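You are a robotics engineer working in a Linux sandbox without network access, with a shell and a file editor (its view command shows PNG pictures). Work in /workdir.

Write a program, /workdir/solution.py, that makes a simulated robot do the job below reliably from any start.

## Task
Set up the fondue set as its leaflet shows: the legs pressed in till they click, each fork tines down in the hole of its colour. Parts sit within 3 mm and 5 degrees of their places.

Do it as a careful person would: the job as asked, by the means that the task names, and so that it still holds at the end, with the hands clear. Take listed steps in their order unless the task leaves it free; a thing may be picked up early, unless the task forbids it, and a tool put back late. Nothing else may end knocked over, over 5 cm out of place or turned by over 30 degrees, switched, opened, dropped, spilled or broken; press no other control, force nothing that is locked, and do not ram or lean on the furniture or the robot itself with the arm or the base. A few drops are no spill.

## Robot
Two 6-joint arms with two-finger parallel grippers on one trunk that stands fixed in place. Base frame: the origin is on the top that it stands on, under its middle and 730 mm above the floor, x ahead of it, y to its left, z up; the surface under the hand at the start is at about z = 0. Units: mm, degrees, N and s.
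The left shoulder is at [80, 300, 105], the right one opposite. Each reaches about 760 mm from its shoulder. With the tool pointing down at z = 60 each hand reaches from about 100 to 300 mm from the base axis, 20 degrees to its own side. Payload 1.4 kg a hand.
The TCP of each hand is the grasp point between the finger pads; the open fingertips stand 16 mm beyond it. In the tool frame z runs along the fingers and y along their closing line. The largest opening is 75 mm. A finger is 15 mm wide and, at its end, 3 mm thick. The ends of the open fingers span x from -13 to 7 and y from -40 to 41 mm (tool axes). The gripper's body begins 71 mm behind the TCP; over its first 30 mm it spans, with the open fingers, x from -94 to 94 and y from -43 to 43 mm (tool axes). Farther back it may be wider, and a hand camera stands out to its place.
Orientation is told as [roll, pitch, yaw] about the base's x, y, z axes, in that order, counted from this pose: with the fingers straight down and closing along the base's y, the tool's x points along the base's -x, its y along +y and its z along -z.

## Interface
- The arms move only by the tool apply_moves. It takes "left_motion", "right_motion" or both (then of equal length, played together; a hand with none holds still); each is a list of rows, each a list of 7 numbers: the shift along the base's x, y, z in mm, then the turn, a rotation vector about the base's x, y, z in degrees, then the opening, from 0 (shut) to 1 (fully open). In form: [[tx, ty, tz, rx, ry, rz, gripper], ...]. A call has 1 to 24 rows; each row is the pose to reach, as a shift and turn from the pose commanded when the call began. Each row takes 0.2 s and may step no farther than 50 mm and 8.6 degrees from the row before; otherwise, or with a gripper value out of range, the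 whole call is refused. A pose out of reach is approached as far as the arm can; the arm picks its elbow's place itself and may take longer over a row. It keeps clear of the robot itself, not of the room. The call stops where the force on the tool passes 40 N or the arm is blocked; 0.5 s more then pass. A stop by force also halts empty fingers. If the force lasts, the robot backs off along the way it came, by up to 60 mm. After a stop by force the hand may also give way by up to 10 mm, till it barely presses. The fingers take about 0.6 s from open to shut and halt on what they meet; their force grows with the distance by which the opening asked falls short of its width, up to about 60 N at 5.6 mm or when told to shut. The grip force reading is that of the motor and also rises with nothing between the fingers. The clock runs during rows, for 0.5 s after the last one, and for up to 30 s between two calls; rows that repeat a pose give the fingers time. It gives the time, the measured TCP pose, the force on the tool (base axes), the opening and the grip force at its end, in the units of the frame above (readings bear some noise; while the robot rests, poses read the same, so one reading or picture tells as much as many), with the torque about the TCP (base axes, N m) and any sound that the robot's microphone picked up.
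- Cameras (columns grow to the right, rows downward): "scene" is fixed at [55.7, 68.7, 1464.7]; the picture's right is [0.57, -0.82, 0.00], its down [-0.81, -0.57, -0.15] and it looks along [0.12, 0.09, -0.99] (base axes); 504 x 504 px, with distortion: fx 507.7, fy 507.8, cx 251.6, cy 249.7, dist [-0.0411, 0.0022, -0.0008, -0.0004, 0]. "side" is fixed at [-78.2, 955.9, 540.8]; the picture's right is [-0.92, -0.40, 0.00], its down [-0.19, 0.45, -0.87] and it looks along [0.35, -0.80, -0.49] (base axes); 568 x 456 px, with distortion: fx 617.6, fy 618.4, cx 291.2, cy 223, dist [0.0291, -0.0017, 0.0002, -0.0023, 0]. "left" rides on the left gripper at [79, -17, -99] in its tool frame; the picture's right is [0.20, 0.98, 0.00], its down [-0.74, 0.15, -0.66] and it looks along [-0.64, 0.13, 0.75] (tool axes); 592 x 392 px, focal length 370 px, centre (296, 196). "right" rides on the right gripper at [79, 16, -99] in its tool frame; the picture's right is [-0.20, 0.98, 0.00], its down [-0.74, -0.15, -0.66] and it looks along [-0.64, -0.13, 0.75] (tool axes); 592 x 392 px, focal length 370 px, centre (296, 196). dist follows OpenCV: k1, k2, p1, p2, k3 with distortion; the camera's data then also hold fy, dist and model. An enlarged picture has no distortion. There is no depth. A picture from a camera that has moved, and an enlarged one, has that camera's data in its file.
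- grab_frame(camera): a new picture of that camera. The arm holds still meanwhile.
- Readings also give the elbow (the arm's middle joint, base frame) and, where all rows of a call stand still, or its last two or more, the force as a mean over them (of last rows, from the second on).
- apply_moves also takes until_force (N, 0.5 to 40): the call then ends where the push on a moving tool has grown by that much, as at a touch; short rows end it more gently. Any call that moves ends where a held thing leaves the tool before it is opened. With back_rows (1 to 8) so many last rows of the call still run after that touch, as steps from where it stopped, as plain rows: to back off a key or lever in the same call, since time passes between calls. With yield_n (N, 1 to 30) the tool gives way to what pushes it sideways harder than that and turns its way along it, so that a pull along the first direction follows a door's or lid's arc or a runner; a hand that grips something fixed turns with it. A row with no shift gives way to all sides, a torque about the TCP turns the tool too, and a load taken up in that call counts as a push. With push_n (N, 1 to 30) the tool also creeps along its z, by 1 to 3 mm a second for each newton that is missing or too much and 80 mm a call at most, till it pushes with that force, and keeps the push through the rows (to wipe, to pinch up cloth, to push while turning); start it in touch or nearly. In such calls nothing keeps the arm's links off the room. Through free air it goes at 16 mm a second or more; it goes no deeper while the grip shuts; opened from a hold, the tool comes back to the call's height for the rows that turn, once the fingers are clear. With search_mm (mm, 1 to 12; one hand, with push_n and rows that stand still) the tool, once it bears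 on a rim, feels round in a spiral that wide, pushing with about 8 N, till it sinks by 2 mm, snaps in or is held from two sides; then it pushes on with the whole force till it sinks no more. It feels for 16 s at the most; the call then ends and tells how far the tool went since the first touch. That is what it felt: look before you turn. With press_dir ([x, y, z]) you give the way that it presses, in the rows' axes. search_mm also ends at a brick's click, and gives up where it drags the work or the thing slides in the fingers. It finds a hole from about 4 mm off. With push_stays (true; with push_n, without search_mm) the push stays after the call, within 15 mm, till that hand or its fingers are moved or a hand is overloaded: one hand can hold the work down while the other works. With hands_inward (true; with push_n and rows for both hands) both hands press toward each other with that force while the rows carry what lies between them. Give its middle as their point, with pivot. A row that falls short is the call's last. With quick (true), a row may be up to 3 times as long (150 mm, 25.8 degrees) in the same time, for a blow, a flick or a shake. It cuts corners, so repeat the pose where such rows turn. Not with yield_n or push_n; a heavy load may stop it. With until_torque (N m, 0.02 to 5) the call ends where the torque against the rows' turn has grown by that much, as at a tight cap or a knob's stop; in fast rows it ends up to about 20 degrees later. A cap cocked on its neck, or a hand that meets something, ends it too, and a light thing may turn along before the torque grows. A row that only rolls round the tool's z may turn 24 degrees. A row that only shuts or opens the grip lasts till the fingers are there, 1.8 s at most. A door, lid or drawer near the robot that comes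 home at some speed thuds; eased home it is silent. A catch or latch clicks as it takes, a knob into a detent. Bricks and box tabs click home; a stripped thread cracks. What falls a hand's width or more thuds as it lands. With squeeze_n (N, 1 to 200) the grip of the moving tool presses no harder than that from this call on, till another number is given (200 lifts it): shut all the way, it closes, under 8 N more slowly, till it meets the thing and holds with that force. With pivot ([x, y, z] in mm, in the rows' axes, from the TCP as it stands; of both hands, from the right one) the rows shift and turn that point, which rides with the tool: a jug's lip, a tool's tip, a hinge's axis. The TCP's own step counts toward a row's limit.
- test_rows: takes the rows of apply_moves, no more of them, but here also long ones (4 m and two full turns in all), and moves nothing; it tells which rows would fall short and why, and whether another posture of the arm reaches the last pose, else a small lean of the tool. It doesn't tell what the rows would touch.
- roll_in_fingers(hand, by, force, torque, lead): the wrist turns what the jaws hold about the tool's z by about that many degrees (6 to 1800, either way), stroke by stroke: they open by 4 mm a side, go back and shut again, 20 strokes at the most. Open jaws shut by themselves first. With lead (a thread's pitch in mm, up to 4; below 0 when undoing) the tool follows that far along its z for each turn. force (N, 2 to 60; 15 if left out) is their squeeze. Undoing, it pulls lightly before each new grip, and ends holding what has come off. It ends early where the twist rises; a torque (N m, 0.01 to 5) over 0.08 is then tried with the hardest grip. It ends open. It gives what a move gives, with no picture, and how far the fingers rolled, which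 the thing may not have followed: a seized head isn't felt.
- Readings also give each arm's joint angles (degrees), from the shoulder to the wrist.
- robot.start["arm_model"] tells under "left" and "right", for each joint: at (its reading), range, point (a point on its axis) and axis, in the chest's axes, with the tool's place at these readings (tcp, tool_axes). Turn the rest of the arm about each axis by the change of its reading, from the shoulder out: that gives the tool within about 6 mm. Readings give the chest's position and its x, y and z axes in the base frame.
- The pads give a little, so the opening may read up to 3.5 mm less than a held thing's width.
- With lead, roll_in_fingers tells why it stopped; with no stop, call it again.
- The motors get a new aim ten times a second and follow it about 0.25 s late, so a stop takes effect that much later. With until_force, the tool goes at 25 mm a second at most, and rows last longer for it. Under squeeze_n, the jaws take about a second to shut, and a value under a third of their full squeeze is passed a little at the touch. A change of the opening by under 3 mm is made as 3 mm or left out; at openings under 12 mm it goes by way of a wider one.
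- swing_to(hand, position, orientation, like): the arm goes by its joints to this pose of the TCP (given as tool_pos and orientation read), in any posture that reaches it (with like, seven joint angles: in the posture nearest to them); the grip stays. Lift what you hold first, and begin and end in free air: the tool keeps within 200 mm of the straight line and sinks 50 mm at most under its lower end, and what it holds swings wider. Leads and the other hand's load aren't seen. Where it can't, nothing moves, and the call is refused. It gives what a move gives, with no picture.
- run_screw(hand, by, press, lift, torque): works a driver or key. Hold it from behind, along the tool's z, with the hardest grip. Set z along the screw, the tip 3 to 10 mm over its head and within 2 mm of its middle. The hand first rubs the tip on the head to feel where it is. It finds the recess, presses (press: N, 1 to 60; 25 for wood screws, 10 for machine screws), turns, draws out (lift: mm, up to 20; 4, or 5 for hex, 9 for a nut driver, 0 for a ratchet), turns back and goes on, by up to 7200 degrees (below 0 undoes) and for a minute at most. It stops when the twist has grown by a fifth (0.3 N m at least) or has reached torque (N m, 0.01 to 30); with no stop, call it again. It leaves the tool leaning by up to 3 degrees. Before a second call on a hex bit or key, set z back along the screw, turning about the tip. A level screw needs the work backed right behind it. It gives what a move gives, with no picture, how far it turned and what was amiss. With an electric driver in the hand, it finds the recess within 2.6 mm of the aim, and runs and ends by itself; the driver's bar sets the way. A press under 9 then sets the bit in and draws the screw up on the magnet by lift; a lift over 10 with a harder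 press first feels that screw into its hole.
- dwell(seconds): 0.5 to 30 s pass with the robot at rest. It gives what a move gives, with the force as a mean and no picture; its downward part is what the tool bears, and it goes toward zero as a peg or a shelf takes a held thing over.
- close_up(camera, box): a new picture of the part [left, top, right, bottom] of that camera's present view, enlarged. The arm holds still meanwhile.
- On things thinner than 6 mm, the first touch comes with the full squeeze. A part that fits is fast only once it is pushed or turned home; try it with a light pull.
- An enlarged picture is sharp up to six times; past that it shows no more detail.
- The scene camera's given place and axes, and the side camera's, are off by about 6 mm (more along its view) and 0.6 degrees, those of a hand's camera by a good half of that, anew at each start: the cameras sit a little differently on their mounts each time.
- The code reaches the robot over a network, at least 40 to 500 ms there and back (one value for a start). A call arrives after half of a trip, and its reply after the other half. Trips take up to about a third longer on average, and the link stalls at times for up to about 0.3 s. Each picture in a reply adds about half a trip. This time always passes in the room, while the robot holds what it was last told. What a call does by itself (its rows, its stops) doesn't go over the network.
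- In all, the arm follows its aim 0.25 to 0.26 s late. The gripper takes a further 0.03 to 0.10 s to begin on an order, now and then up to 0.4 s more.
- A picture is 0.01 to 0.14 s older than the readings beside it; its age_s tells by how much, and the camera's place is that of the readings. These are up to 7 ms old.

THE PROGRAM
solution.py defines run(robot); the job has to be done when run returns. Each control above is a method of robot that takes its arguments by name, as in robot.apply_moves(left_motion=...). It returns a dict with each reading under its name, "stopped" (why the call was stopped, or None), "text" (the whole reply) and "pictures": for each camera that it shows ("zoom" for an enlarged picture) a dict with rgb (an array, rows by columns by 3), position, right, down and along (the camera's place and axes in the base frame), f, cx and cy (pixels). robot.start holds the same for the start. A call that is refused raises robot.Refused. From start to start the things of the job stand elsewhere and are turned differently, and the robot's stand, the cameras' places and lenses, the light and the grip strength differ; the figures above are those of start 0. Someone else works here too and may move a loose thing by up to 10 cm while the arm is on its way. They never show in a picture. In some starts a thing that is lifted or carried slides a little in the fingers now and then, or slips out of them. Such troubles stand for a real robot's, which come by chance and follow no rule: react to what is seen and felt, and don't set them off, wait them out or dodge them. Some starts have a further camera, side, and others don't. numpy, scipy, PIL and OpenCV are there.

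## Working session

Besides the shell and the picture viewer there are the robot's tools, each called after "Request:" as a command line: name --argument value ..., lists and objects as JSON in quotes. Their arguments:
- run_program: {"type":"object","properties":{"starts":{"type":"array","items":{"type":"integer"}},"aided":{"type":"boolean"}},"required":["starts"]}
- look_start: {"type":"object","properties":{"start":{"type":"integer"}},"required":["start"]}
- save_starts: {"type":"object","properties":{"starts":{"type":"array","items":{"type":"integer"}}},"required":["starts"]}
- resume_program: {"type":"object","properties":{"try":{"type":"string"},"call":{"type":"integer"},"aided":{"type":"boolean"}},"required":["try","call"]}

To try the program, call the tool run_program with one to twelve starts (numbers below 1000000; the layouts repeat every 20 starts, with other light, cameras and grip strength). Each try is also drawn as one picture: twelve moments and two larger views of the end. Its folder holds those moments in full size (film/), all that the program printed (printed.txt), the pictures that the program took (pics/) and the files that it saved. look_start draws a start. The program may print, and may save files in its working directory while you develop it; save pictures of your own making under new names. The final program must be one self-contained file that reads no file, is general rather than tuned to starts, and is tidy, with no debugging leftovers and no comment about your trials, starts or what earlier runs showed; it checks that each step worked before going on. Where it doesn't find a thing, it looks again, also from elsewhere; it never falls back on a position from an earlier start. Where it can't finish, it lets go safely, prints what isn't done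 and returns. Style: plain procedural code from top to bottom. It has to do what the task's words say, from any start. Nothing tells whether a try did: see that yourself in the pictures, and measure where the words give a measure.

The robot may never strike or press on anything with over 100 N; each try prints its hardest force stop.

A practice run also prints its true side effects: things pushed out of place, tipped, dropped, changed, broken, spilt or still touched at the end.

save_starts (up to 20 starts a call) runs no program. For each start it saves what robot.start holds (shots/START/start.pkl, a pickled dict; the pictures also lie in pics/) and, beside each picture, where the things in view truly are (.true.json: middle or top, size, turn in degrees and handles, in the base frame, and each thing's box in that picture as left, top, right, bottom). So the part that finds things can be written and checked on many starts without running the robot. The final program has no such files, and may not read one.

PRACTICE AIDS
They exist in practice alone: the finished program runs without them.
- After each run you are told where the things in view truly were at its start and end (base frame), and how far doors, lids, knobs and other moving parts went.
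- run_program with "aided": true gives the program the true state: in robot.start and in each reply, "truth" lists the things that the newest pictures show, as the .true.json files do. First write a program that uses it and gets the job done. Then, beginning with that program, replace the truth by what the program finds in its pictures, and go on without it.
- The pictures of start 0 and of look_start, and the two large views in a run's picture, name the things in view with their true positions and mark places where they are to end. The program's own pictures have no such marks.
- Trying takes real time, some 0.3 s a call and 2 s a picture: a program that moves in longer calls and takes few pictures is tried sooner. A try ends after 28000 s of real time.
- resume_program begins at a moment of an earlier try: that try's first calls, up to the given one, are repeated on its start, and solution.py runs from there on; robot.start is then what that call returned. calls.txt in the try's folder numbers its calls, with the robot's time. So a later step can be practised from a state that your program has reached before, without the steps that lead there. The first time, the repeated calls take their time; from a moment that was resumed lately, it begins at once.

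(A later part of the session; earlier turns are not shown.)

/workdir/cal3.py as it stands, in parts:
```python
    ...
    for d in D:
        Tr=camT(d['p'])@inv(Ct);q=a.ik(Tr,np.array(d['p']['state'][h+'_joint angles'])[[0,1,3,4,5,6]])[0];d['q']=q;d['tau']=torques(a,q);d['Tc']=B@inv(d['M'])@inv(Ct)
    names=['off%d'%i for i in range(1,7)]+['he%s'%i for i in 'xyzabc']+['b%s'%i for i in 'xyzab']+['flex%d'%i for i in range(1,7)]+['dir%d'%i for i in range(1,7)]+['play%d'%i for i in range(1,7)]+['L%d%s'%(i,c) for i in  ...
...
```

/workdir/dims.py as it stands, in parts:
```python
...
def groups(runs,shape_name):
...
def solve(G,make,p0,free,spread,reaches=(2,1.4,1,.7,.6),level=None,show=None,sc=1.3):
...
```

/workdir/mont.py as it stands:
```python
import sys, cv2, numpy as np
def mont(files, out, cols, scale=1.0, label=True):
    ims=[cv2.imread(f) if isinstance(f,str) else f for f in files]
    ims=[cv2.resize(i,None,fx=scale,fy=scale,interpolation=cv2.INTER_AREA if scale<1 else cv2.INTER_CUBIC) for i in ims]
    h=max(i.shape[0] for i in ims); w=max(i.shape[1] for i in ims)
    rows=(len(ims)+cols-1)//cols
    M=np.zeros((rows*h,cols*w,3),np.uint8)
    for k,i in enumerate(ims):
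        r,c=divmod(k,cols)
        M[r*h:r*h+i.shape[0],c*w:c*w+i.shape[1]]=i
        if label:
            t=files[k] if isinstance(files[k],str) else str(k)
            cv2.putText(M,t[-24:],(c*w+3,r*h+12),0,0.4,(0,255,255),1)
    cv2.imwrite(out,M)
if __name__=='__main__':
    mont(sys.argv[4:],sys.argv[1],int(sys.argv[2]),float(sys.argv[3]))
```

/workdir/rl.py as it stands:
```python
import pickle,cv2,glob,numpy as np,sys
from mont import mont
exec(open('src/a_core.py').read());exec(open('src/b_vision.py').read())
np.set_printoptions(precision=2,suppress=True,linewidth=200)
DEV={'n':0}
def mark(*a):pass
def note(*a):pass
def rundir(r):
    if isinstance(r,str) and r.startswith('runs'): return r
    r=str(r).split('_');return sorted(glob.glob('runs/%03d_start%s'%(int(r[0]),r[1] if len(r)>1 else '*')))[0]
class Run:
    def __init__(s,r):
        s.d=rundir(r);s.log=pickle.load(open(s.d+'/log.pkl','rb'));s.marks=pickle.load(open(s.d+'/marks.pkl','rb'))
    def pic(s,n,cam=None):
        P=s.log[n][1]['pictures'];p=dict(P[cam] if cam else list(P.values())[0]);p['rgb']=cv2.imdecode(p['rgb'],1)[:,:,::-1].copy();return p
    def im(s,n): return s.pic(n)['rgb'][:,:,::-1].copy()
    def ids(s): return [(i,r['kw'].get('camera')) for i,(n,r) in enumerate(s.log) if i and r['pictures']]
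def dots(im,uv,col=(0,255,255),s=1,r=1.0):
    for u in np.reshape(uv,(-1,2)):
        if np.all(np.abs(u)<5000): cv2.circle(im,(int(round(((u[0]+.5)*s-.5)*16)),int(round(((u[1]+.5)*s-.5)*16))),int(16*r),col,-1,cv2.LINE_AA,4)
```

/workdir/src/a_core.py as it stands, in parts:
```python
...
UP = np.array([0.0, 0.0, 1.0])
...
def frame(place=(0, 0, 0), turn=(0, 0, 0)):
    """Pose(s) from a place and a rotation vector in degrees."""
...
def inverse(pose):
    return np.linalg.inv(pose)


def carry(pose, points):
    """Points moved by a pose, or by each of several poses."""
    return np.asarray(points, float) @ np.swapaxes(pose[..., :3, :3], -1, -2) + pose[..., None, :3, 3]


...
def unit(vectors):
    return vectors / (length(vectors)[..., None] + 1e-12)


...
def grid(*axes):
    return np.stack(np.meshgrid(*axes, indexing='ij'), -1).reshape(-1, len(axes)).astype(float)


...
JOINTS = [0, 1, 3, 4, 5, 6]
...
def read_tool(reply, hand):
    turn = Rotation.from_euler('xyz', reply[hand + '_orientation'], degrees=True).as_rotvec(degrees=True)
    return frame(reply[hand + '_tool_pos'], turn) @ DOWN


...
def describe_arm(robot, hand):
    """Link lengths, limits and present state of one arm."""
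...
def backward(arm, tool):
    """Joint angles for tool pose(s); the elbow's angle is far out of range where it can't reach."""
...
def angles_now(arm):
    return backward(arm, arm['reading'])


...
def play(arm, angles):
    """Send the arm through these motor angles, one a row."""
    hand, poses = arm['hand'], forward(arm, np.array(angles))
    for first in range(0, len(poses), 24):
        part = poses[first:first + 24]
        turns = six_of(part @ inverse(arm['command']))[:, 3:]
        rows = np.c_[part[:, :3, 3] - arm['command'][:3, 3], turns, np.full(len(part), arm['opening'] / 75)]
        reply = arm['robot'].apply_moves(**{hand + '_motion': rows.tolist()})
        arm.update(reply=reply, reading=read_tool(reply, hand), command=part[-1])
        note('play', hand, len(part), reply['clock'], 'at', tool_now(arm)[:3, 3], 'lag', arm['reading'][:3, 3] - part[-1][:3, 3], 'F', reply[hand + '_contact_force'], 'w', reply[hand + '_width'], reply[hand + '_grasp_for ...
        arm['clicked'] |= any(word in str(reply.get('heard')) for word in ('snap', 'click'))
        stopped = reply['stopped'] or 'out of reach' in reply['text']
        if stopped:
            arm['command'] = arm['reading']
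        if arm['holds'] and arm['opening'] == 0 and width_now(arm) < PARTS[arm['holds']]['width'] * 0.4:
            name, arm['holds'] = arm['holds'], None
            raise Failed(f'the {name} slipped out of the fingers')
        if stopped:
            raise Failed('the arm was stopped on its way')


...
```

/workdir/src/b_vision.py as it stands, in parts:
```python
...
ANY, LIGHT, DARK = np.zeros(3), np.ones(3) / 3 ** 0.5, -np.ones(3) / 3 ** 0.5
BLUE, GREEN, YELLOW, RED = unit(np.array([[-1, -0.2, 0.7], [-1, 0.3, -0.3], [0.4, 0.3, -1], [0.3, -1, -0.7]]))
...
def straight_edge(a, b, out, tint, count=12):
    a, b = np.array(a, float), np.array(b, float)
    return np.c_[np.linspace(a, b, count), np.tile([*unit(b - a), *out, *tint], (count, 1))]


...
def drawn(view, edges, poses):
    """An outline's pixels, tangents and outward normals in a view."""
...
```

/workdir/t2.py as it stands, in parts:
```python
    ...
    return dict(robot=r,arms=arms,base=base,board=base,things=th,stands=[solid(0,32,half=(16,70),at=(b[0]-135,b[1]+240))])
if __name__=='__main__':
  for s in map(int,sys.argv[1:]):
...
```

View /workdir/v/a.png

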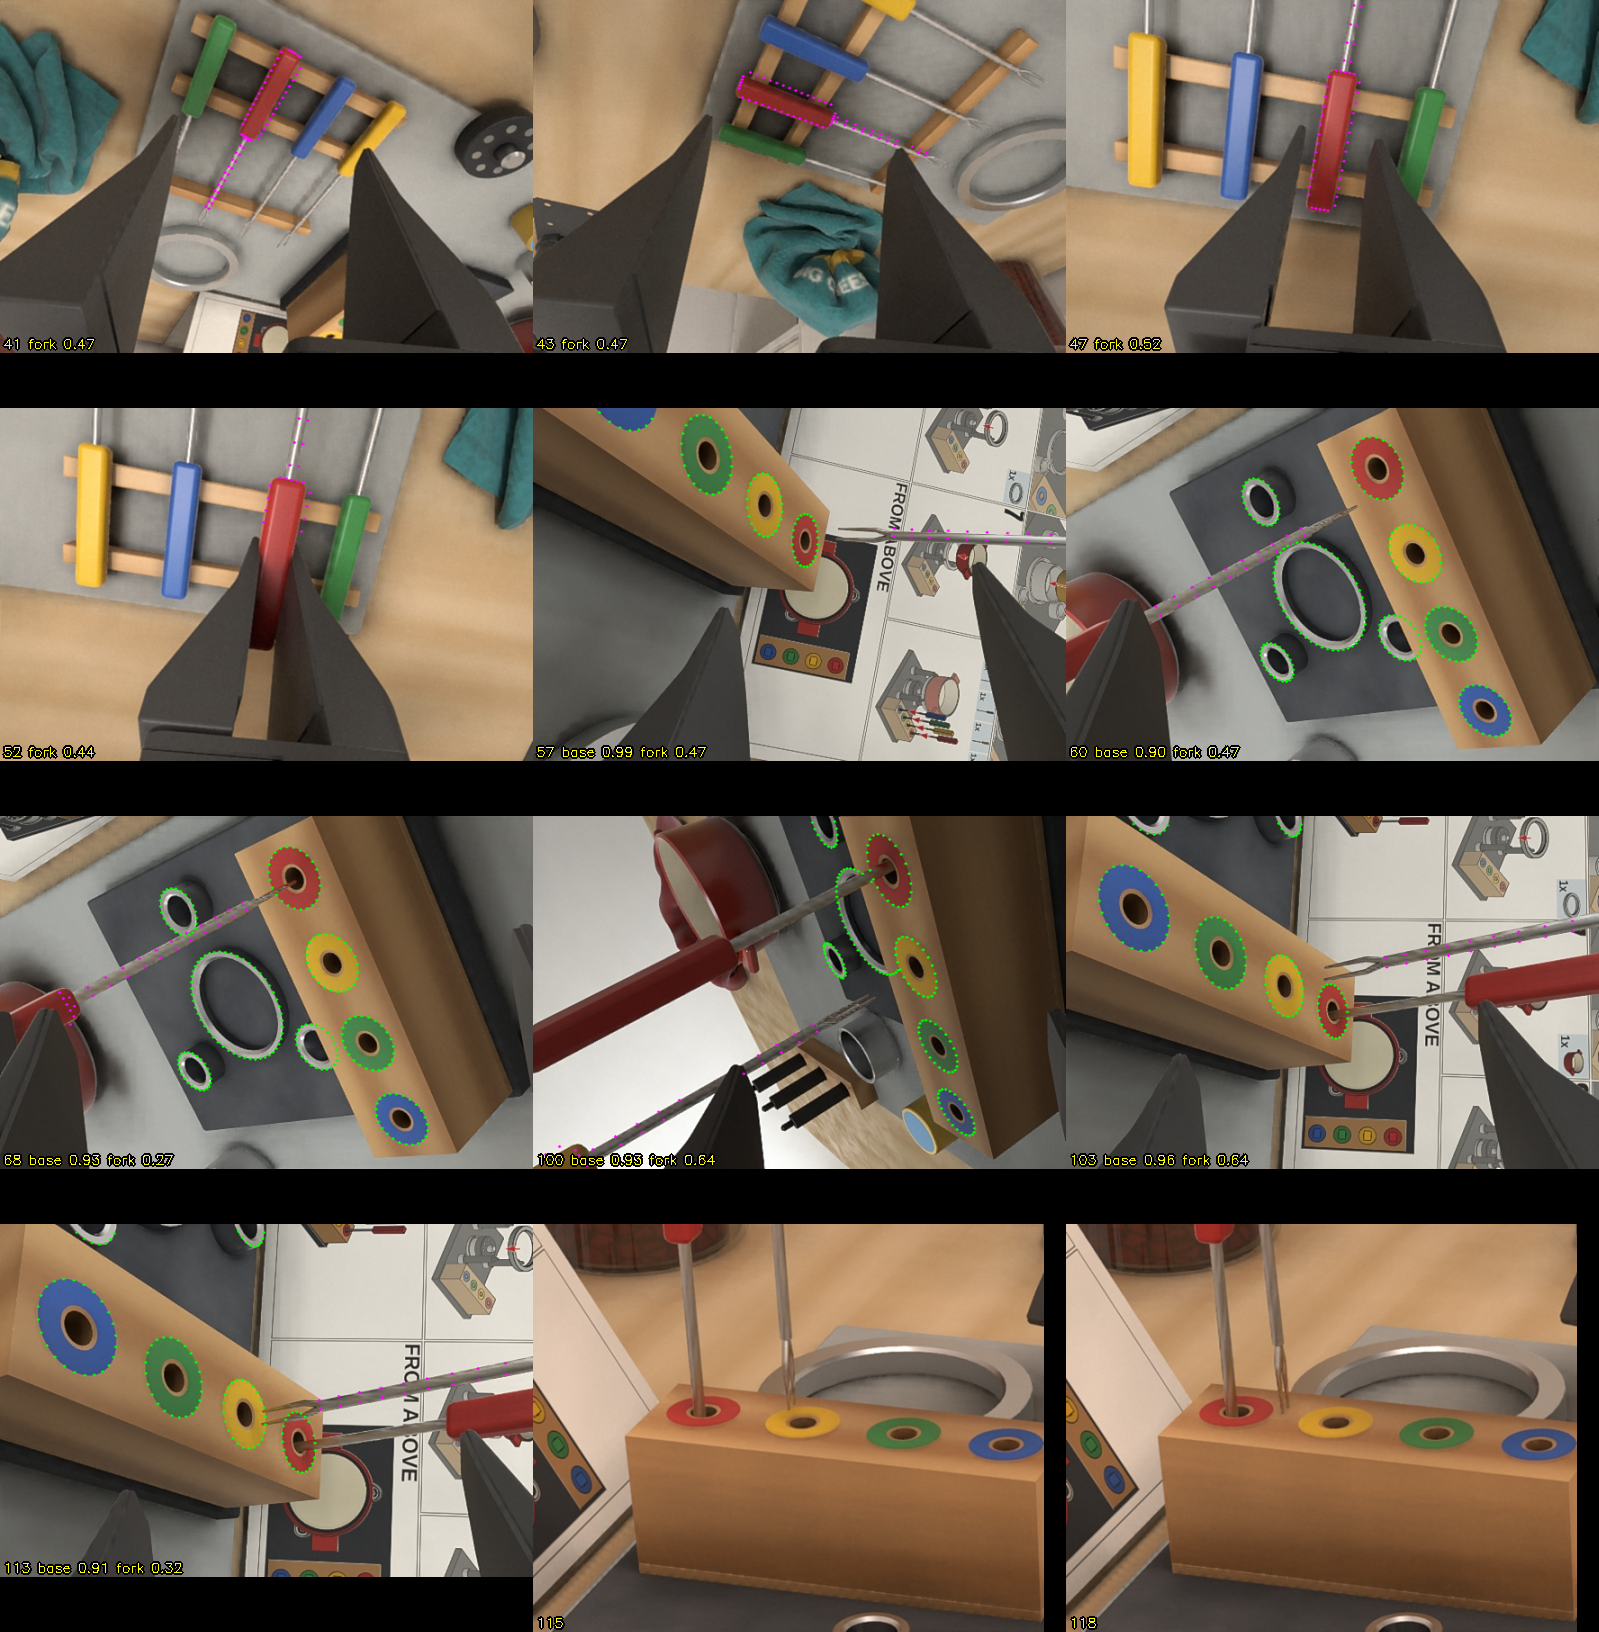

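```bash
cd /workdir; cat > fr.py <<'E'
from rl import *
import matplotlib; matplotlib.use('Agg'); import matplotlib.pyplot as plt
def lags(run):
    R=Run(run)
    class Rb: pass
    r=Rb(); r.start=dict(R.log[0][1]); r.start['pictures']={c:R.pic(0,c) for c in r.start['pictures']}
    arms={h:describe_arm(r,h) for h in('left','right')}; out=[]
    prev={h:angles_now(a) for h,a in arms.items()}
    for n,(name,rep) in enumerate(R.log):
        if name!='apply_moves': continue
        for h,a in arms.items():
            rows=rep['kw'].get(h+'_motion')
            if rows is None: continue
            rows=np.array(rows); c=a['command']
            poses=frame(c[:3,3]+rows[:,:3],rows[:,3:6])@frame(-c[:3,3])@c
            q=backward(a,np.concatenate([c[None],poses])); a['reading']=read_tool(rep,h); qr=angles_now(a)
            a['command']=a['reading'] if rep['stopped'] else poses[-1]
            out.append(dict(n=n,h=h,q=q,read=qr,prev=prev[h],lag=qr-q[-1],w=rep[h+'_width'],F=rep[h+'_contact_force'],raw=np.array(rep[h+'_joint angles'])[JOINTS],stop=rep['stopped'])); prev[h]=qr
    return out
if __name__=='__main__':
    fig,ax=plt.subplots(2,6,figsize=(18,7))
    for k,run in enumerate(sys.argv[1:3]):
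        D=[d for d in lags(run) if d['h']=='left' and not d['stop']]
        for j in range(6):
            mv=np.array([d['q'][-1,j]-d['q'][max(-4,-len(d['q'])),j] for d in D]); lag=np.array([d['lag'][j] for d in D])
            ax[k,j].plot(np.arcsinh(mv*3),np.clip(lag,-1.5,1.5),'.');ax[k,j].grid();ax[k,j].set_title(f'{run} J{j+1}')
    plt.tight_layout();plt.savefig('v/a.png',dpi=80)
    for d in lags(11):
        if 60<d['n']<72 or 103<d['n']<117: print(d['n'],d['h'],'cmd step',d['q'][-1]-d['q'][0],'moved',d['read']-d['prev'],'lag',d['lag'])
E
python3 fr.py 9 11
```

```text
Traceback (most recent call last):
  File "/workdir/fr.py", line 2, in <module>
    import matplotlib; matplotlib.use('Agg'); import matplotlib.pyplot as plt
    ^^^^^^^^^^^^^^^^^
ModuleNotFoundError: No module named 'matplotlib'
```

View /workdir/v/a.png

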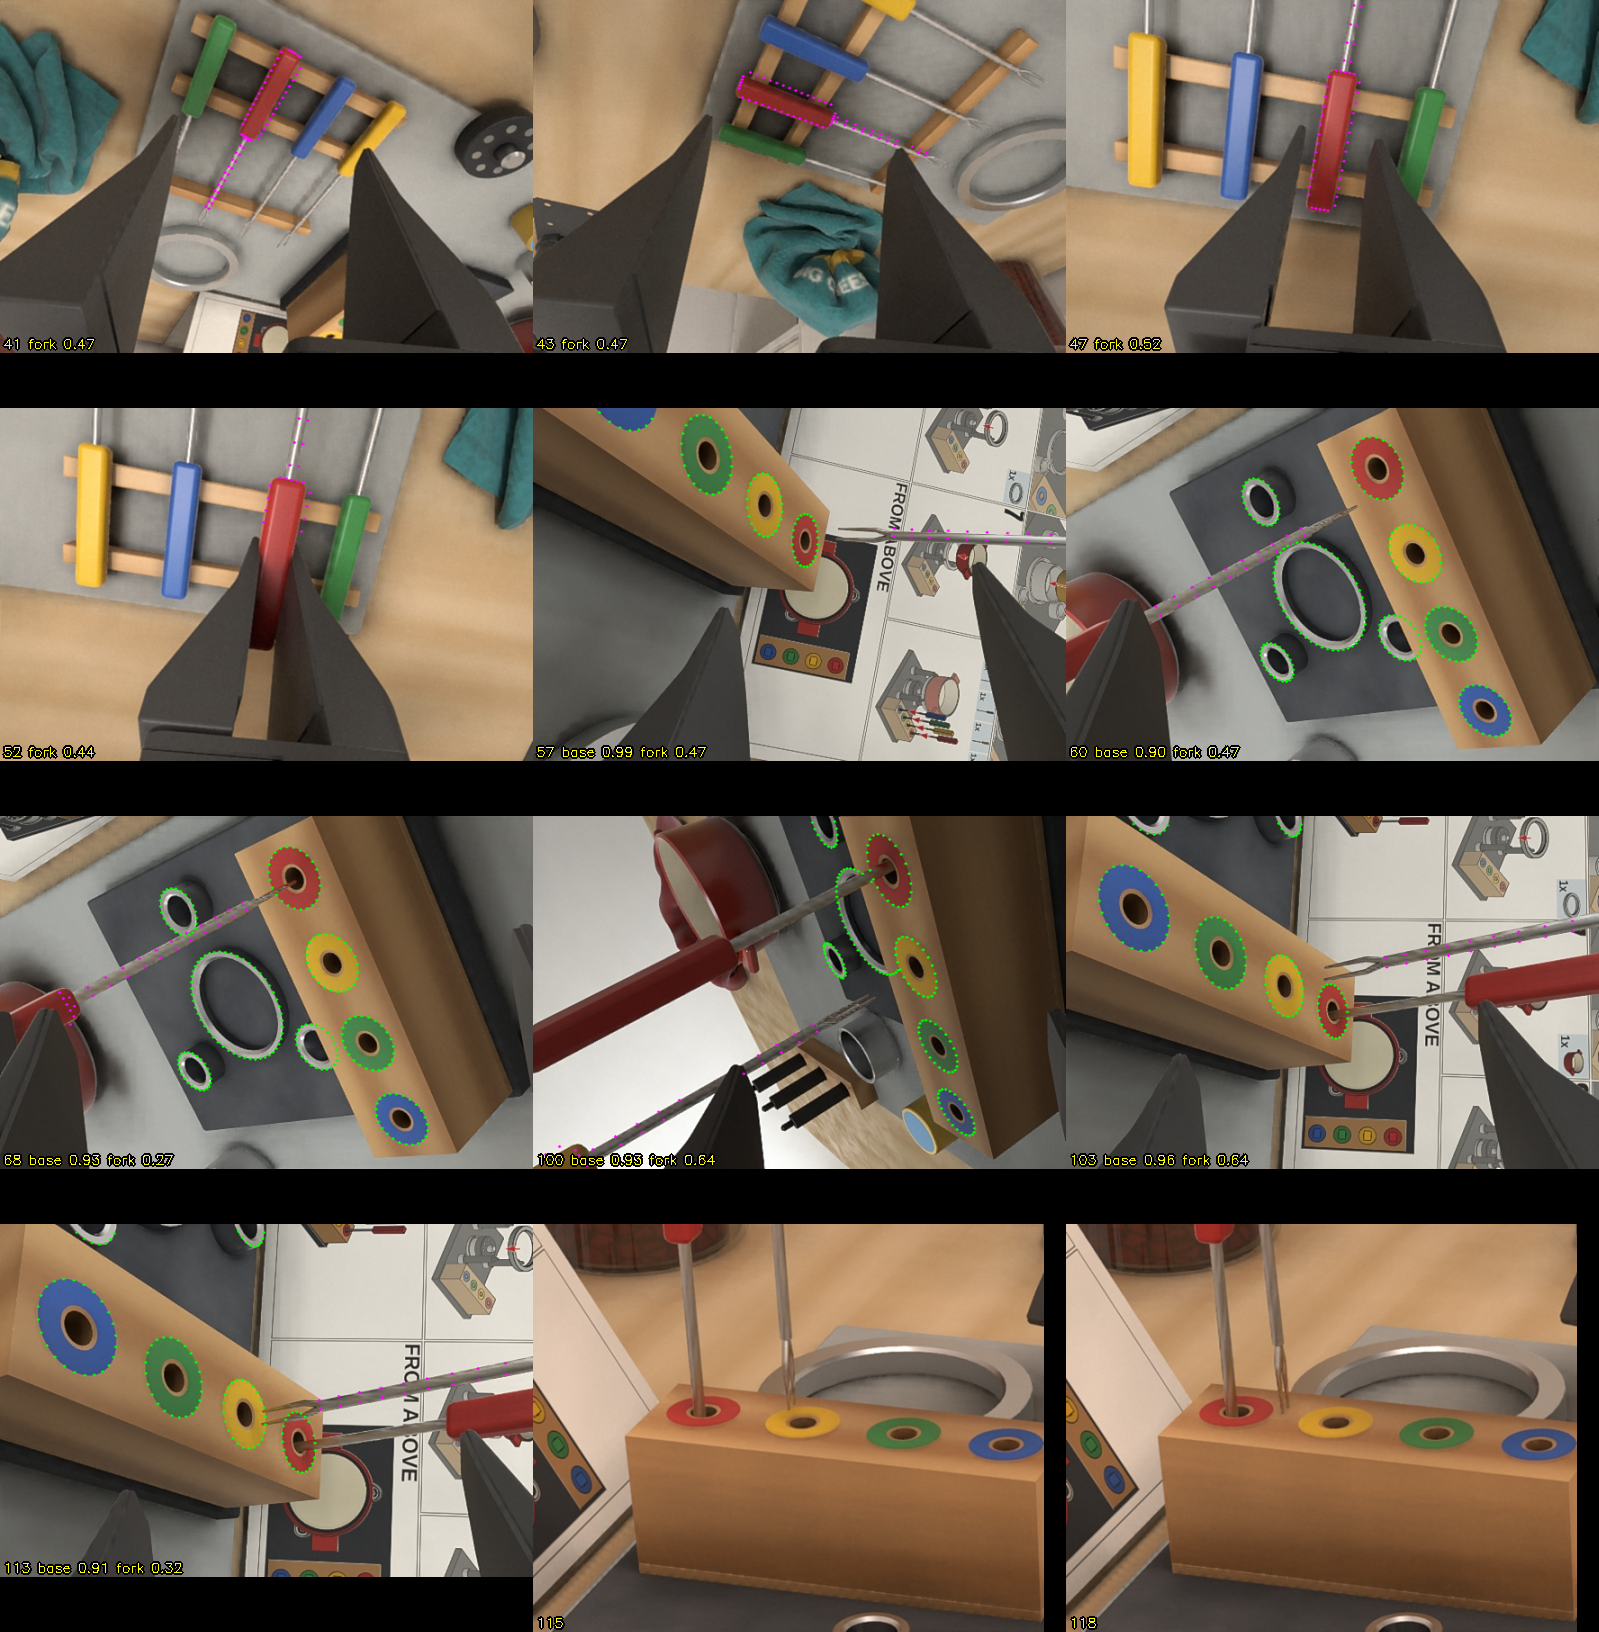

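```bash
cd /workdir; python3 - <<'E'
s=open('fr.py').read()
s=s.replace("import matplotlib; matplotlib.use('Agg'); import matplotlib.pyplot as plt\n","")
s=s[:s.index("if __name__")]+'''if __name__=='__main__':
    for run in sys.argv[1:]:
        D=[d for d in lags(run) if d['h']=='left' and not d['stop']]
        for j in range(6):
            mv=np.array([d['q'][-1,j]-d['q'][max(-4,-len(d['q'])),j] for d in D]); lag=np.array([d['lag'][j] for d in D])
            ed=[-99,-5,-1,-.3,.3,1,5,99];print(run,j+1,' '.join('%5.2f/%.2f(%2d)'%((np.median(lag[m]),1.48*np.median(np.abs(lag[m]-np.median(lag[m]))),m.sum()) if m.any() else (0,0,0)) for a,b in zip(ed,ed[1:]) for m in[(mv>a)&(mv<=b)]))
    for d in lags(11):
        if 60<d['n']<72 or 103<d['n']<117: print(d['n'],'cmd',d['q'][-1]-d['q'][0],'moved',d['read']-d['prev'],'lag',d['lag'])
'''
open('fr.py','w').write(s)
E
python3 fr.py 9 11
```

```text
9 1 -0.01/0.26( 8)  0.20/0.10(11) -0.21/0.21( 3) -0.04/0.15(131) -0.12/0.06( 3)  0.06/0.30(10) -0.17/0.32( 6)
9 2  0.14/0.22( 8)  0.24/0.43( 9) -0.01/0.32(13) -0.18/0.56(101)  0.07/0.33(22)  0.14/0.23(13) -0.09/0.32( 6)
9 3  0.45/0.54( 8) -0.05/0.22(21)  0.04/0.21( 5)  0.02/0.25(32) -0.81/0.44(51) -0.02/0.35(39)  0.01/0.37(16)
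9 4  0.06/0.24(17)  0.06/0.22(38)  0.97/0.75(52)  0.00/0.23(31) -0.13/0.10( 9) -0.13/0.15(23) -0.56/0.20( 2)
9 5  0.11/0.13( 2)  0.00/0.00( 0)  0.20/0.22( 5)  0.02/0.14(157) -0.07/0.09( 6) -0.03/0.00( 1) -0.20/0.00( 1)
9 6  0.21/0.22(19)  0.03/0.19( 3) -0.24/0.00( 1) -0.06/0.20(133) -0.07/0.00( 1) -0.01/0.00( 1) -0.10/0.14(14)
11 1 -0.01/0.36( 6)  0.01/0.25( 5)  0.00/0.00( 0)  0.06/0.13(28)  0.15/0.06( 6) -0.07/0.12( 7)  0.09/0.28( 6)
11 2  0.09/0.00( 1) -0.03/0.22(13)  0.04/0.05( 3)  0.00/0.09(28) -0.25/0.00( 1)  0.17/0.03( 5) -0.16/0.08( 7)
11 3  0.23/0.27( 3) -0.10/0.13( 6)  0.21/0.33( 2)  0.03/0.25(16) -0.06/0.15( 8) -0.07/0.26(18) -0.08/0.11( 5)
11 4  0.20/0.20( 6)  0.16/0.23(23) -0.15/0.12( 2)  0.05/0.09(18) -0.31/0.00( 1) -0.23/0.23( 6) -0.22/0.30( 2)
11 5  0.04/0.01( 3)  0.10/0.10( 4)  0.28/0.08( 2)  0.00/0.22(37) -0.09/0.01( 3) -0.14/0.03( 5) -0.07/0.14( 4)
11 6  0.15/0.14(10)  0.19/0.31( 5) -0.25/0.04( 2) -0.05/0.16(27) -0.39/0.00( 1) -0.19/0.20( 4) -0.02/0.39( 9)
61 cmd [-0.38 -0.19  4.88 -6.15 -0.51 -0.02] moved [-0.57  0.    4.49 -6.01 -0.37 -0.04] lag [ 0.1   0.01 -0.39  0.86  0.34  0.01]
63 cmd [ 0.1  -0.02  0.1   0.01 -0.1   0.04] moved [ 0.1  -0.2   0.83 -0.77 -0.3   0.04] lag [ 0.09 -0.17  0.34  0.08  0.14  0.02]
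65 cmd [ 0.04  0.15 -0.75  1.06  0.09  0.12] moved [ 0.13  0.17 -0.66  0.52  0.12  0.02] lag [ 0.18 -0.16  0.43 -0.47  0.17 -0.08]
67 cmd [-0.05  0.04 -0.3   0.75 -0.03  0.13] moved [-0.32  0.08 -0.43  0.9  -0.44 -0.07] lag [-0.08 -0.12  0.3  -0.31 -0.24 -0.29]
70 cmd [ 0.16 -0.16  2.77 -2.73  0.3   0.08] moved [ 0.07 -0.01  2.47 -2.21  0.25  0.01] lag [-0.18  0.02  0.    0.21 -0.28 -0.36]
71 cmd [  0.09   0.63   9.59 -10.2    0.08   0.04] moved [  0.24   0.35   9.6  -10.25   0.05   0.02] lag [-0.03 -0.25  0.01  0.16 -0.31 -0.38]
104 cmd [-0.2  -0.42  4.54 -4.97 -0.29 -0.26] moved [-0.28 -0.26  4.62 -5.16 -0.63 -0.46] lag [-0.07 -0.    0.16  0.04 -0.18 -0.05]
106 cmd [ 0.03  0.02 -0.19  0.17  0.19  0.1 ] moved [ 0.15  0.01 -0.1   0.13  0.13  0.07] lag [ 0.05 -0.01  0.24  0.   -0.24 -0.08]
108 cmd [-0.08 -0.   -0.06 -0.02  0.06  0.11] moved [ 0.02  0.04 -0.13 -0.16  0.46 -0.06] lag [ 0.15  0.03  0.18 -0.15  0.15 -0.25]
110 cmd [-0.08 -0.04  0.07 -0.01 -0.25  0.2 ] moved [-0.17 -0.01 -0.1   0.21 -0.23  0.25] lag [ 0.05  0.06  0.01  0.07  0.17 -0.21]
112 cmd [ 0.03  0.01 -0.01  0.12 -0.01 -0.12] moved [ 0.05 -0.07  0.12  0.06 -0.07  0.05] lag [ 0.07 -0.02  0.14  0.01  0.12 -0.04]
114 cmd [-0.    0.03 -0.01 -0.06 -0.02 -0.06] moved [ 0.   -0.    0.02 -0.02  0.    0.  ] lag [ 0.08 -0.06  0.17  0.04  0.14  0.02]
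116 cmd [ 0.02 -0.21  2.62 -2.42  0.01 -0.06] moved [ 0.07 -0.35  2.41 -3.21  0.16 -0.01] lag [ 0.12 -0.2  -0.04 -0.75  0.29  0.07]
```

```bash
cd /workdir; python3 - <<'E'
from rl import *
R=Run(11)
def crop(n,x0,y0,x1,y1,s): return cv2.resize(R.im(n)[y0:y1,x0:x1],None,fx=s,fy=s,interpolation=cv2.INTER_CUBIC)
a=crop(57,320,100,450,180,5); b=crop(100,20,60,280,220,2.5)[:400,:650]; c=crop(47,40,20,340,240,2)[:400]; d=crop(52,200,40,400,200,2.5)
mont([a,b,c,d],'v/a.png',2,1,False)
E
```

```text
(no output)
```

```bash
cd /workdir; cat dims.py; cat t3.py | head -30; grep -h -A12 '"fondue fork"' shots/3/pics/000_scene.true.json | head -30 | tr -d ' \n'
```

```text
# joint fit of edge dimensions and poses
from rl import *
for f in ('c_parts','d_plan'): exec(open(f'src/{f}.py').read())
from scipy.sparse import lil_matrix
def groups(runs,shape_name):
    out=[]
    for r in runs:
        R=Run(r);last={}
        for _,k,d in R.marks:
            if k=='fit' and d[0][4]==shape_name: last[tuple(f[0] for f in d)]=d
        for ids,d in last.items():
            vs=[]
            for f in d:
                n=f[0];hand=R.log[n][1]['kw']['camera']
                if hand=='scene': continue
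                w=[R.log[j][1][hand+'_width'] for j in range(n+1) if hand+'_width' in R.log[j][1]][-1]
                cam=inverse(read_tool(R.log[0][1],hand))@read_camera(R.pic(0,hand))
                tool=f[6]@inverse(cam)
                v=make_view(R.pic(n),f[6],[carry(tool,h) for h in hand_hulls(w)]);v['id']=(r,n);v['w']=w;v['force']=[R.log[j][1][hand+'_grasp_force'] for j in range(n+1) if hand+'_width' in R.log[j][1]][-1];vs.append(v)
            if vs: out.append((vs,d[0][7]))
    return out
def solve(G,make,p0,free,spread,reaches=(2,1.4,1,.7,.6),level=None,show=None,sc=1.3):
    p=dict(p0);poses=[g[1].copy() for g in G];names=list(free)
    for reach in reaches:
        rows=[];rhs=[];stats={}
        for gi,(vs,_) in enumerate(G):
            for v in vs:
                eye=carry(inverse(poses[gi]),[v['pose'][:3,3]])[0];parts=make(p,eye)
                lab=np.concatenate([[k]*len(e) for k,e in parts.items()]);sh=lambda e:np.vstack(list(make(p,e).values()))
                E,px,nr=outline_in(v,sh,poses[gi]);seen=pick_pixels(v['clear'],px)>0;s=pixels_per_mm(v,poses[gi][:3,3])
                off,found=nearest_edges(v,E,px,nr,max(round(reach*s*2)/2,1.5));ok=seen&found
                J=np.zeros((len(E),len(names)+6*len(G)))
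                for k,nm in enumerate(names):
                    E2=np.vstack(list(make(dict(p,**{nm:p[nm]+.01}),eye).values()))
                    if len(E2)==len(E): J[:,k]=((project(v,E2[:,:3],poses[gi])-px)*nr).sum(1)/.01
                mv=project(v,E[:,:3],poses[gi]@nudge(np.eye(6)*.01));J[:,len(names)+6*gi:len(names)+6*gi+6]=((mv-px)*nr).sum(-1).T/.01
                rows.append(J[ok]/s);rhs.append(off[ok]/s)
                for k in parts: m=lab==k;stats.setdefault(k,[]).append((seen[m].sum(),off[ok&m]/s))
        J=np.vstack(rows)/.2;b=np.concatenate(rhs)/.2
        pri=np.concatenate([[free[n] for n in names]]+[spread]*len(G));cur=np.concatenate([[p[n]-p0[n] for n in names]]+[six_of(inverse(g[1])@P) for g,P in zip(G,poses)]);x=np.zeros(len(pri))
        for it in range(8):
            w=1/(1+((b-J@x)/max(reach*2,1.2))**2)**2
            x=np.linalg.solve(J.T@(J*w[:,None])+np.diag(pri**-2.),J.T@(w*b)-cur/pri**2)
        for k,n in enumerate(names): p[n]+=x[k]
        for gi in range(len(G)): poses[gi]=poses[gi]@nudge(x[len(names)+6*gi:][:6])
    print({k:round(float(v),2) for k,v in p.items()})
    for k,st in stats.items():
        o=np.concatenate([s[1] for s in st]);n=max(sum(s[0] for s in st),1)
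        if len(o): print('  %-8s n=%d good=%.2f median=%.2f'%(k,n,(abs(o)<.3).sum()/n,np.median(o)))
    ims=[]
    for gi,(vs,_) in enumerate(G):
        for v in vs:
            if show and v['id'] in show:
                px=outline_in(v,lambda e:np.vstack(list(make(p,e).values())),poses[gi])[1];px=px[pick_pixels(v['clear'],px)>0]
                im=cv2.resize(np.clip(v['rgb'][:,:,::-1]*1.3,0,255).astype(np.uint8),None,fx=sc,fy=sc,interpolation=cv2.INTER_CUBIC);dots(im,px,(0,255,0),sc,.8)
                lo=np.maximum(px.min(0)-10,0)*sc;hi=(px.max(0)+10)*sc;ims.append(im[int(lo[1]):int(hi[1]),int(lo[0]):int(hi[0])])
    return p,poses,ims
def levelled(G,z):
    out=[]
    for vs,P in G:
        if vs[0]['force']<20:
            eye=vs[0]['pose'][:3,3];top=carry(P,[[0,0,z[1]]])[0];top=eye+(top-eye)*(z[0]+z[1]-eye[2])/(top[2]-eye[2]);P=frame([*top[:2],z[0]],[0,0,heading(P[:2,0])]);out.append((vs,P))
    return out
from dims import *
N=lambda e,eye:half(e,eye,True);F=lambda e,eye:half(e,eye,False)
S=[3,3,.15,.1,.1,3];ims=[]
def pot(p,eye):
    rim=round_edge(p['ro'],p['zo'],RED,60);inn=round_edge(p['ri'],p['zi'],RED,60,inward=True)
    return dict(inn_far=N(round_edge(p['ri2'],p['zi2'],RED,60,inward=True),eye),inn_near=F(inn,eye),rim=F(rim[abs(rim[:,0])>22],eye),bot=N(round_edge(p['rb'],p['zb'],RED,60),eye),
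      hs=np.vstack([straight_edge([x*p['hw'],y*64,p['hz']],[x*p['hw'],y*75,p['hz']],[x,0,0],RED,5) for x in (-1,1) for y in (-1,1)]),
      he=np.vstack([straight_edge([-12,y*p['hl'],p['hz']],[12,y*p['hl'],p['hz']],[0,y,0],RED,6) for y in (-1,1)]))
G=levelled(groups(['9'],'pot_shape'),(10,62))
ims+=solve(G,pot,dict(ro=58.3,zo=62,ri=54.5,zi=62.5,ri2=54.5,zi2=62,rb=55,zb=10,hw=17,hl=78.5,hz=55),dict(ro=.3,zo=.7,ri=1,zi=.2,ri2=1,zi2=1,rb=2,zb=3,hw=1,hl=.3,hz=3),S,(3,2,2,1.4,1,.7),show=[('9',269),('9',271),('9',275)],sc=1.7)[2]
def ring(p,eye):
    return dict(top_near=N(round_edge(p['ro'],p['zt'],ANY,60),eye),top_far=F(round_edge(p['ro'],p['zt'],ANY,60),eye),bot=N(round_edge(p['ro'],p['zb'],ANY,60),eye),
      in_near=N(round_edge(p['rc'],p['zc'],ANY,60),eye),in_far=F(round_edge(p['rc'],p['zc'],ANY,60),eye),ch_far=F(round_edge(p['ri'],p['zi'],ANY,60),eye),inb=F(round_edge(p['ri'],p['zb'],ANY,60),eye))
G=levelled(groups(['9'],'ring_shape'),(10,12))
ims+=solve(G,ring,dict(ro=54,zt=12,zb=0,rc=44,zc=12,ri=42,zi=10),dict(ro=.3,zt=.2,zb=.3,rc=1,zc=.2,ri=1,zi=1),S,show=[('9',239),('9',243)],sc=2.3)[2]
def cup(p,eye):
    return dict(top_near=N(round_edge(p['ro'],p['zt'],ANY),eye),top_far=F(round_edge(p['ro'],p['zt'],ANY),eye),bot=N(round_edge(p['ro'],p['zb'],ANY),eye),
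      in_near=N(round_edge(p['ri'],p['zt'],ANY),eye),in_far=F(round_edge(p['ri'],p['zt'],ANY),eye),floor=F(round_edge(p['rf'],p['zf'],ANY),eye),fl=flanks(p['ro'],3,25,eye,ANY,5))
G=levelled(groups(['8','9'],'cup_shape'),(10,28))
ims+=solve(G,cup,dict(ro=26,zt=28,zb=0,ri=23.5,rf=23.5,zf=4),dict(ro=.3,zt=.2,zb=.5,ri=1,rf=.5,zf=1),S,(1.2,1,.7,.6),show=[('9',31),('9',37),('8',76)],sc=3.2)[2]
def tin(p,eye):
    return dict(far=F(round_edge(p['ro'],p['zt'],YELLOW),eye),bot=N(round_edge(p['ro'],p['zb'],YELLOW),eye),blue=round_edge(p['rb'],30,BLUE),fl=flanks(p['ro'],3,25,eye,YELLOW,5))
G=levelled(groups(['8','9'],'tin_shape'),(10,30))
ims+=solve(G,tin,dict(ro=21.5,zt=29,zb=0,rb=18.5),dict(ro=.5,zt=1,zb=.5,rb=1),S,show=[('9',66)],sc=3.2)[2]
def lid(p,eye):
    return dict(far=F(round_edge(p['ro'],p['zt'],DARK),eye),bot=N(round_edge(p['ro'],p['zb'],DARK),eye),dots=np.vstack([round_edge(p['rd'],p['zd'],LIGHT,8,s[:2]) for s in circle(p['R'],0,8) if (s@unit(eye*[1,1,0]))>-14]),knob=round_edge(p['rk'],p['zk'],LIGHT,16))
G=levelled(groups(['8','9'],'lid_shape'),(0,15))
ims+=solve(G,lid,dict(ro=30,zt=15,zb=0,rd=3.3,zd=16,R=20,rk=7,zk=30),dict(ro=.3,zt=2,zb=.5,rd=1,zd=2,R=1,rk=1,zk=.5),S,show=[('9',93)],sc=3.2)[2]
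mont(ims,'v/a.png',3,1,False)
{"time_s":0.0,"things":[{"name":"burnercup","centre":[257.0,403.0,24.0],"size":[52.0,52.0,28.0],"yaw":-167.0,"tilt":0,"foot_top_z":[10.0,38.0],"box":[329,266,342,285]},{"name":"fueltin","centre":[215.0,329.0,25.0],"size":[43.0,43.0,30.0],"yaw":-170.0,"tilt":0,"foot_top_z":[10.0,40.0],"box":[299,254,303,267]},{"name":"burnerlid","centre":[168.0,215.0,25.0],"size":[60.0,60.0,30.0],"yaw":83.0,"tilt":0,"foot_top_z":[10.0,40.0],"box":[257,232,278,253]},{"name":"potring","centre":[425.0,45.0,16.0],"size":[108.0,108.0,12.0],"yaw":-90.0,"tilt":0,"foot_top_z":[10.0,22.0],"box":[183,311,221,350]},{"name":"fonduepot","centre":[384.0,548.0,41.0],"size":[158.0,117.0,62.0],"yaw":-127.0,"tilt":0,"foot_top_z":[10.0,73.0],"box":[362,300,416,346]},{"name":"fonduefork","centre":[261.0,31.0,27.0],"size":[13.0,10.0,178.0],"yaw":-90.0,"tilt":90,"foot_top_z":[22.0,32.0],"box":[197,240,205,303]},{"name":"fonduefork","centre":[261.0,115.0,27.0],"size":[13.0,10.0,178.0],"yaw":-90.0,"tilt":90,"foot_top_z":[22.0,32.0],"box":[227,241,234,304]},{"name":"fonduefork","centre":[261.0,-11.0,27.0],"size":[13.0,10.0,178.0],"yaw":-90.0,"tilt":90,"foot_top_z":[22.0,32.0],"box":[183,240,190,299]},{"name":"fonduefork","centre":[261.0,73.0,27.0],"size":[13.0,10.0,178.0],"yaw":-90.0,"tilt":90,"foot_top_z":[22.0,32.0],"box":[212,240,220,303]},{"name":"standleg","centre":[185.0,580.0,60.0],"size":[16.0,16.0,95.0],"yaw":-90.0,"tilt":0,"foot_top_z":[12.0,107.0],"box":[392,245,406,256]},{"name":"standleg","centre":[185.0,530.0,60.0],"size":[16.0,16.0,95.0],"yaw":-90.0,"tilt":0,"foot_top_z":[12.0,107.0],"box":[374,245,388,255]},{"name":"standleg","centre":[185.0,480.0,60.0],"size":[16.0,16.0,95.0],"yaw":-90.0,"tilt":0,"foot_top_z":[12.0,107.0],"box":[357,244,369,254]},{"name":"fonduebase","centre":[384.0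,290.0,45.0],"size":[230.0,160.0,70.0],"yaw":-90.0,"tilt":0,"foot_top_z":[10.0,80.0],"box":[248,288,333,348]},{"name":"greyworkboard","centre":[320.0,290.0,16.0],"size":[660.0,326.0,32.0],"yaw":-90.0,"tilt":0,"foot_top_z":[0.0,32.0],"box":[171,235,408,361]},{"name":"tealt-shirt","centre":[338.0,-161.0,32.0],"corners":[[237.0,-110.0,4.0],[385.0,-278.0,8.0],[437.0,-205.0,2.0],[267.0,-61.0,4.0]],"top_z":111.0,"own_corners":[[259.0,-165.0,1.0],[331.0,-157.0,1.0],[387.0,-259.0,1.0],[283.0,-84.0,1.0]],"lies_open":0.2,"neck":[422.0,-183.0,5.0],"box":[90,261,170,331]},{"name":"fonduesetleaflet","centre":[595.0,290.0,133.0],"size":[420.0,193.0,265.0],"yaw":-90.0,"tilt":0,"foot_top_z":[0.0,265.0],"box":[196,357,400,453]}]}
```

View /workdir/v/a.png

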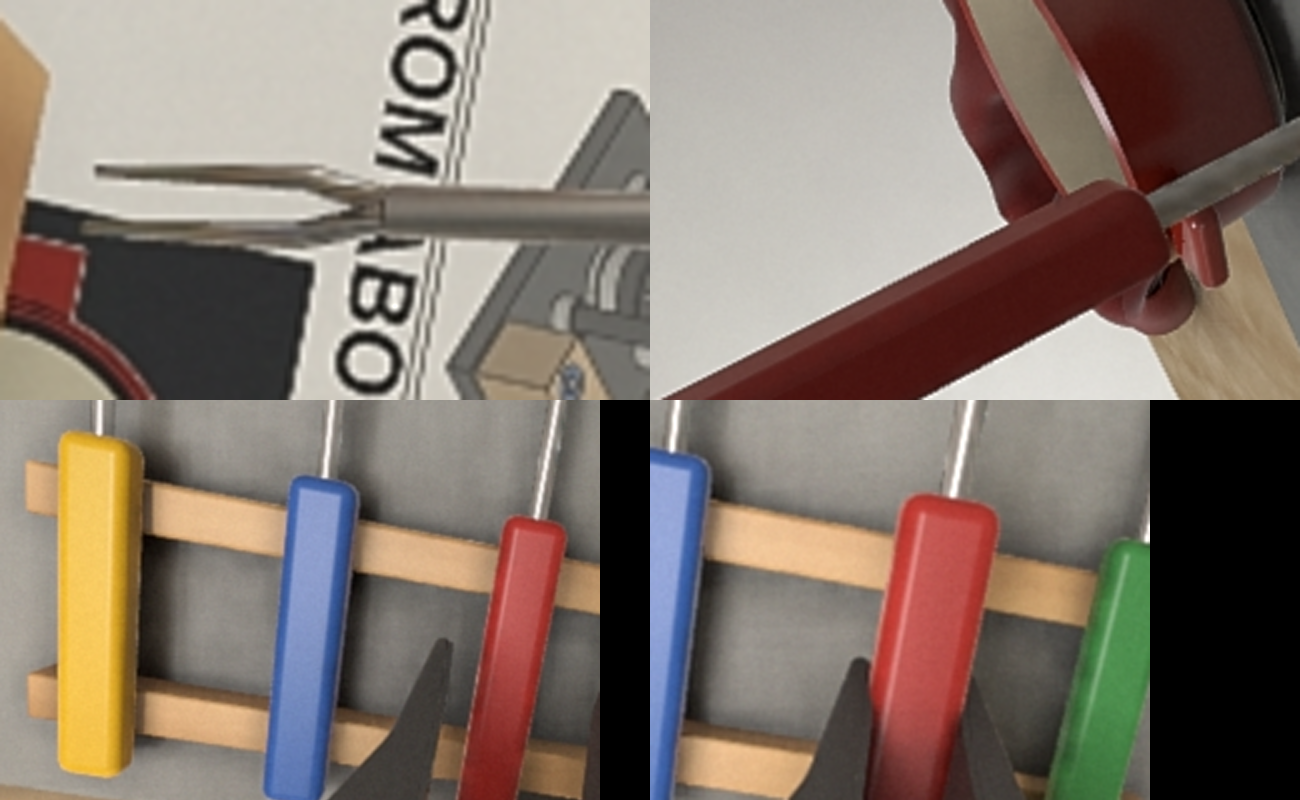

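```bash
cd /workdir; cat >> dims.py <<'E'
def outline_in(v,shape,pose):
    E=shape(carry(inverse(pose),[v['pose'][:3,3]])[0]);px,_,nr=drawn(v,E,pose);return E,px,nr
E
cat > t4.py <<'E'
from dims import *
def fork_of(tint):
  def fork(p,eye):
    corners=grid([-1,1],[-1,1],[0])*[p['a']-p['r'],p['b']-p['r'],0]
    sight=unit(eye*[1,1,0]);across=np.cross(UP,sight);H=[];S=[];T=[]
    for side in(-1,1):
        out=across*side;c=corners[np.argmax(corners@out)]+out*p['r']
        H.append(straight_edge(c+UP*118,c+UP*173,out,tint,14));S.append(straight_edge(out*p['rs']+UP*26,out*p['rs']+UP*105,out,ANY,12))
    E={}
    for k,z,out in(('lo',p['z0'],-UP),('hi',p['z1'],UP)):
        away=np.sign((z-eye[2])*out[2]);d=unit(eye-UP*z);n=unit(out-d*(d@out))
        m=UP*z-out*p['r']+corners[np.argmax(corners@sight*away)]@sight*sight+n*p['r']
        E[k]=straight_edge(m-across*2.5,m+across*2.5,out,tint,4)
    return dict(handle=np.vstack(H),shaft=np.vstack(S),**E)
  return fork
G=groups(['11'],'fork_shape')
ims=[]
for tint,sel in((RED,lambda i:i<82),(YELLOW,lambda i:82<i<114)):
    g=[x for x in G if sel(x[0][0]['id'][1])]
    ims+=solve(g,fork_of(tint),dict(a=5,b=6.5,r=2.5,rs=1.6,z0=113,z1=178),dict(a=.2,b=.2,r=1.5,rs=.5,z0=2,z1=.2),[.5,1.5,2,.5,.5,.3],(2,1.4,1,.7,.6),show=[('11',k) for k in(41,43,47,52,57,68,90,103)],sc=2)[2]
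mont(ims,'v/a.png',4,1,False)
E
python3 t4.py
```

```text
{'a': 4.81, 'b': 5.95, 'r': 2.54, 'rs': 2.01, 'z0': 112.14, 'z1': 178.07}
  handle   n=197 good=0.68 median=-0.02
  shaft    n=257 good=0.63 median=0.01
  lo       n=48 good=0.44 median=0.01
  hi       n=20 good=0.65 median=0.01
{'a': 5.1, 'b': 6.08, 'r': 3.39, 'rs': 1.95, 'z0': 111.37, 'z1': 178.08}
  handle   n=128 good=0.92 median=-0.00
  shaft    n=185 good=0.81 median=-0.01
  lo       n=27 good=0.85 median=-0.00
  hi       n=15 good=0.87 median=-0.01
```

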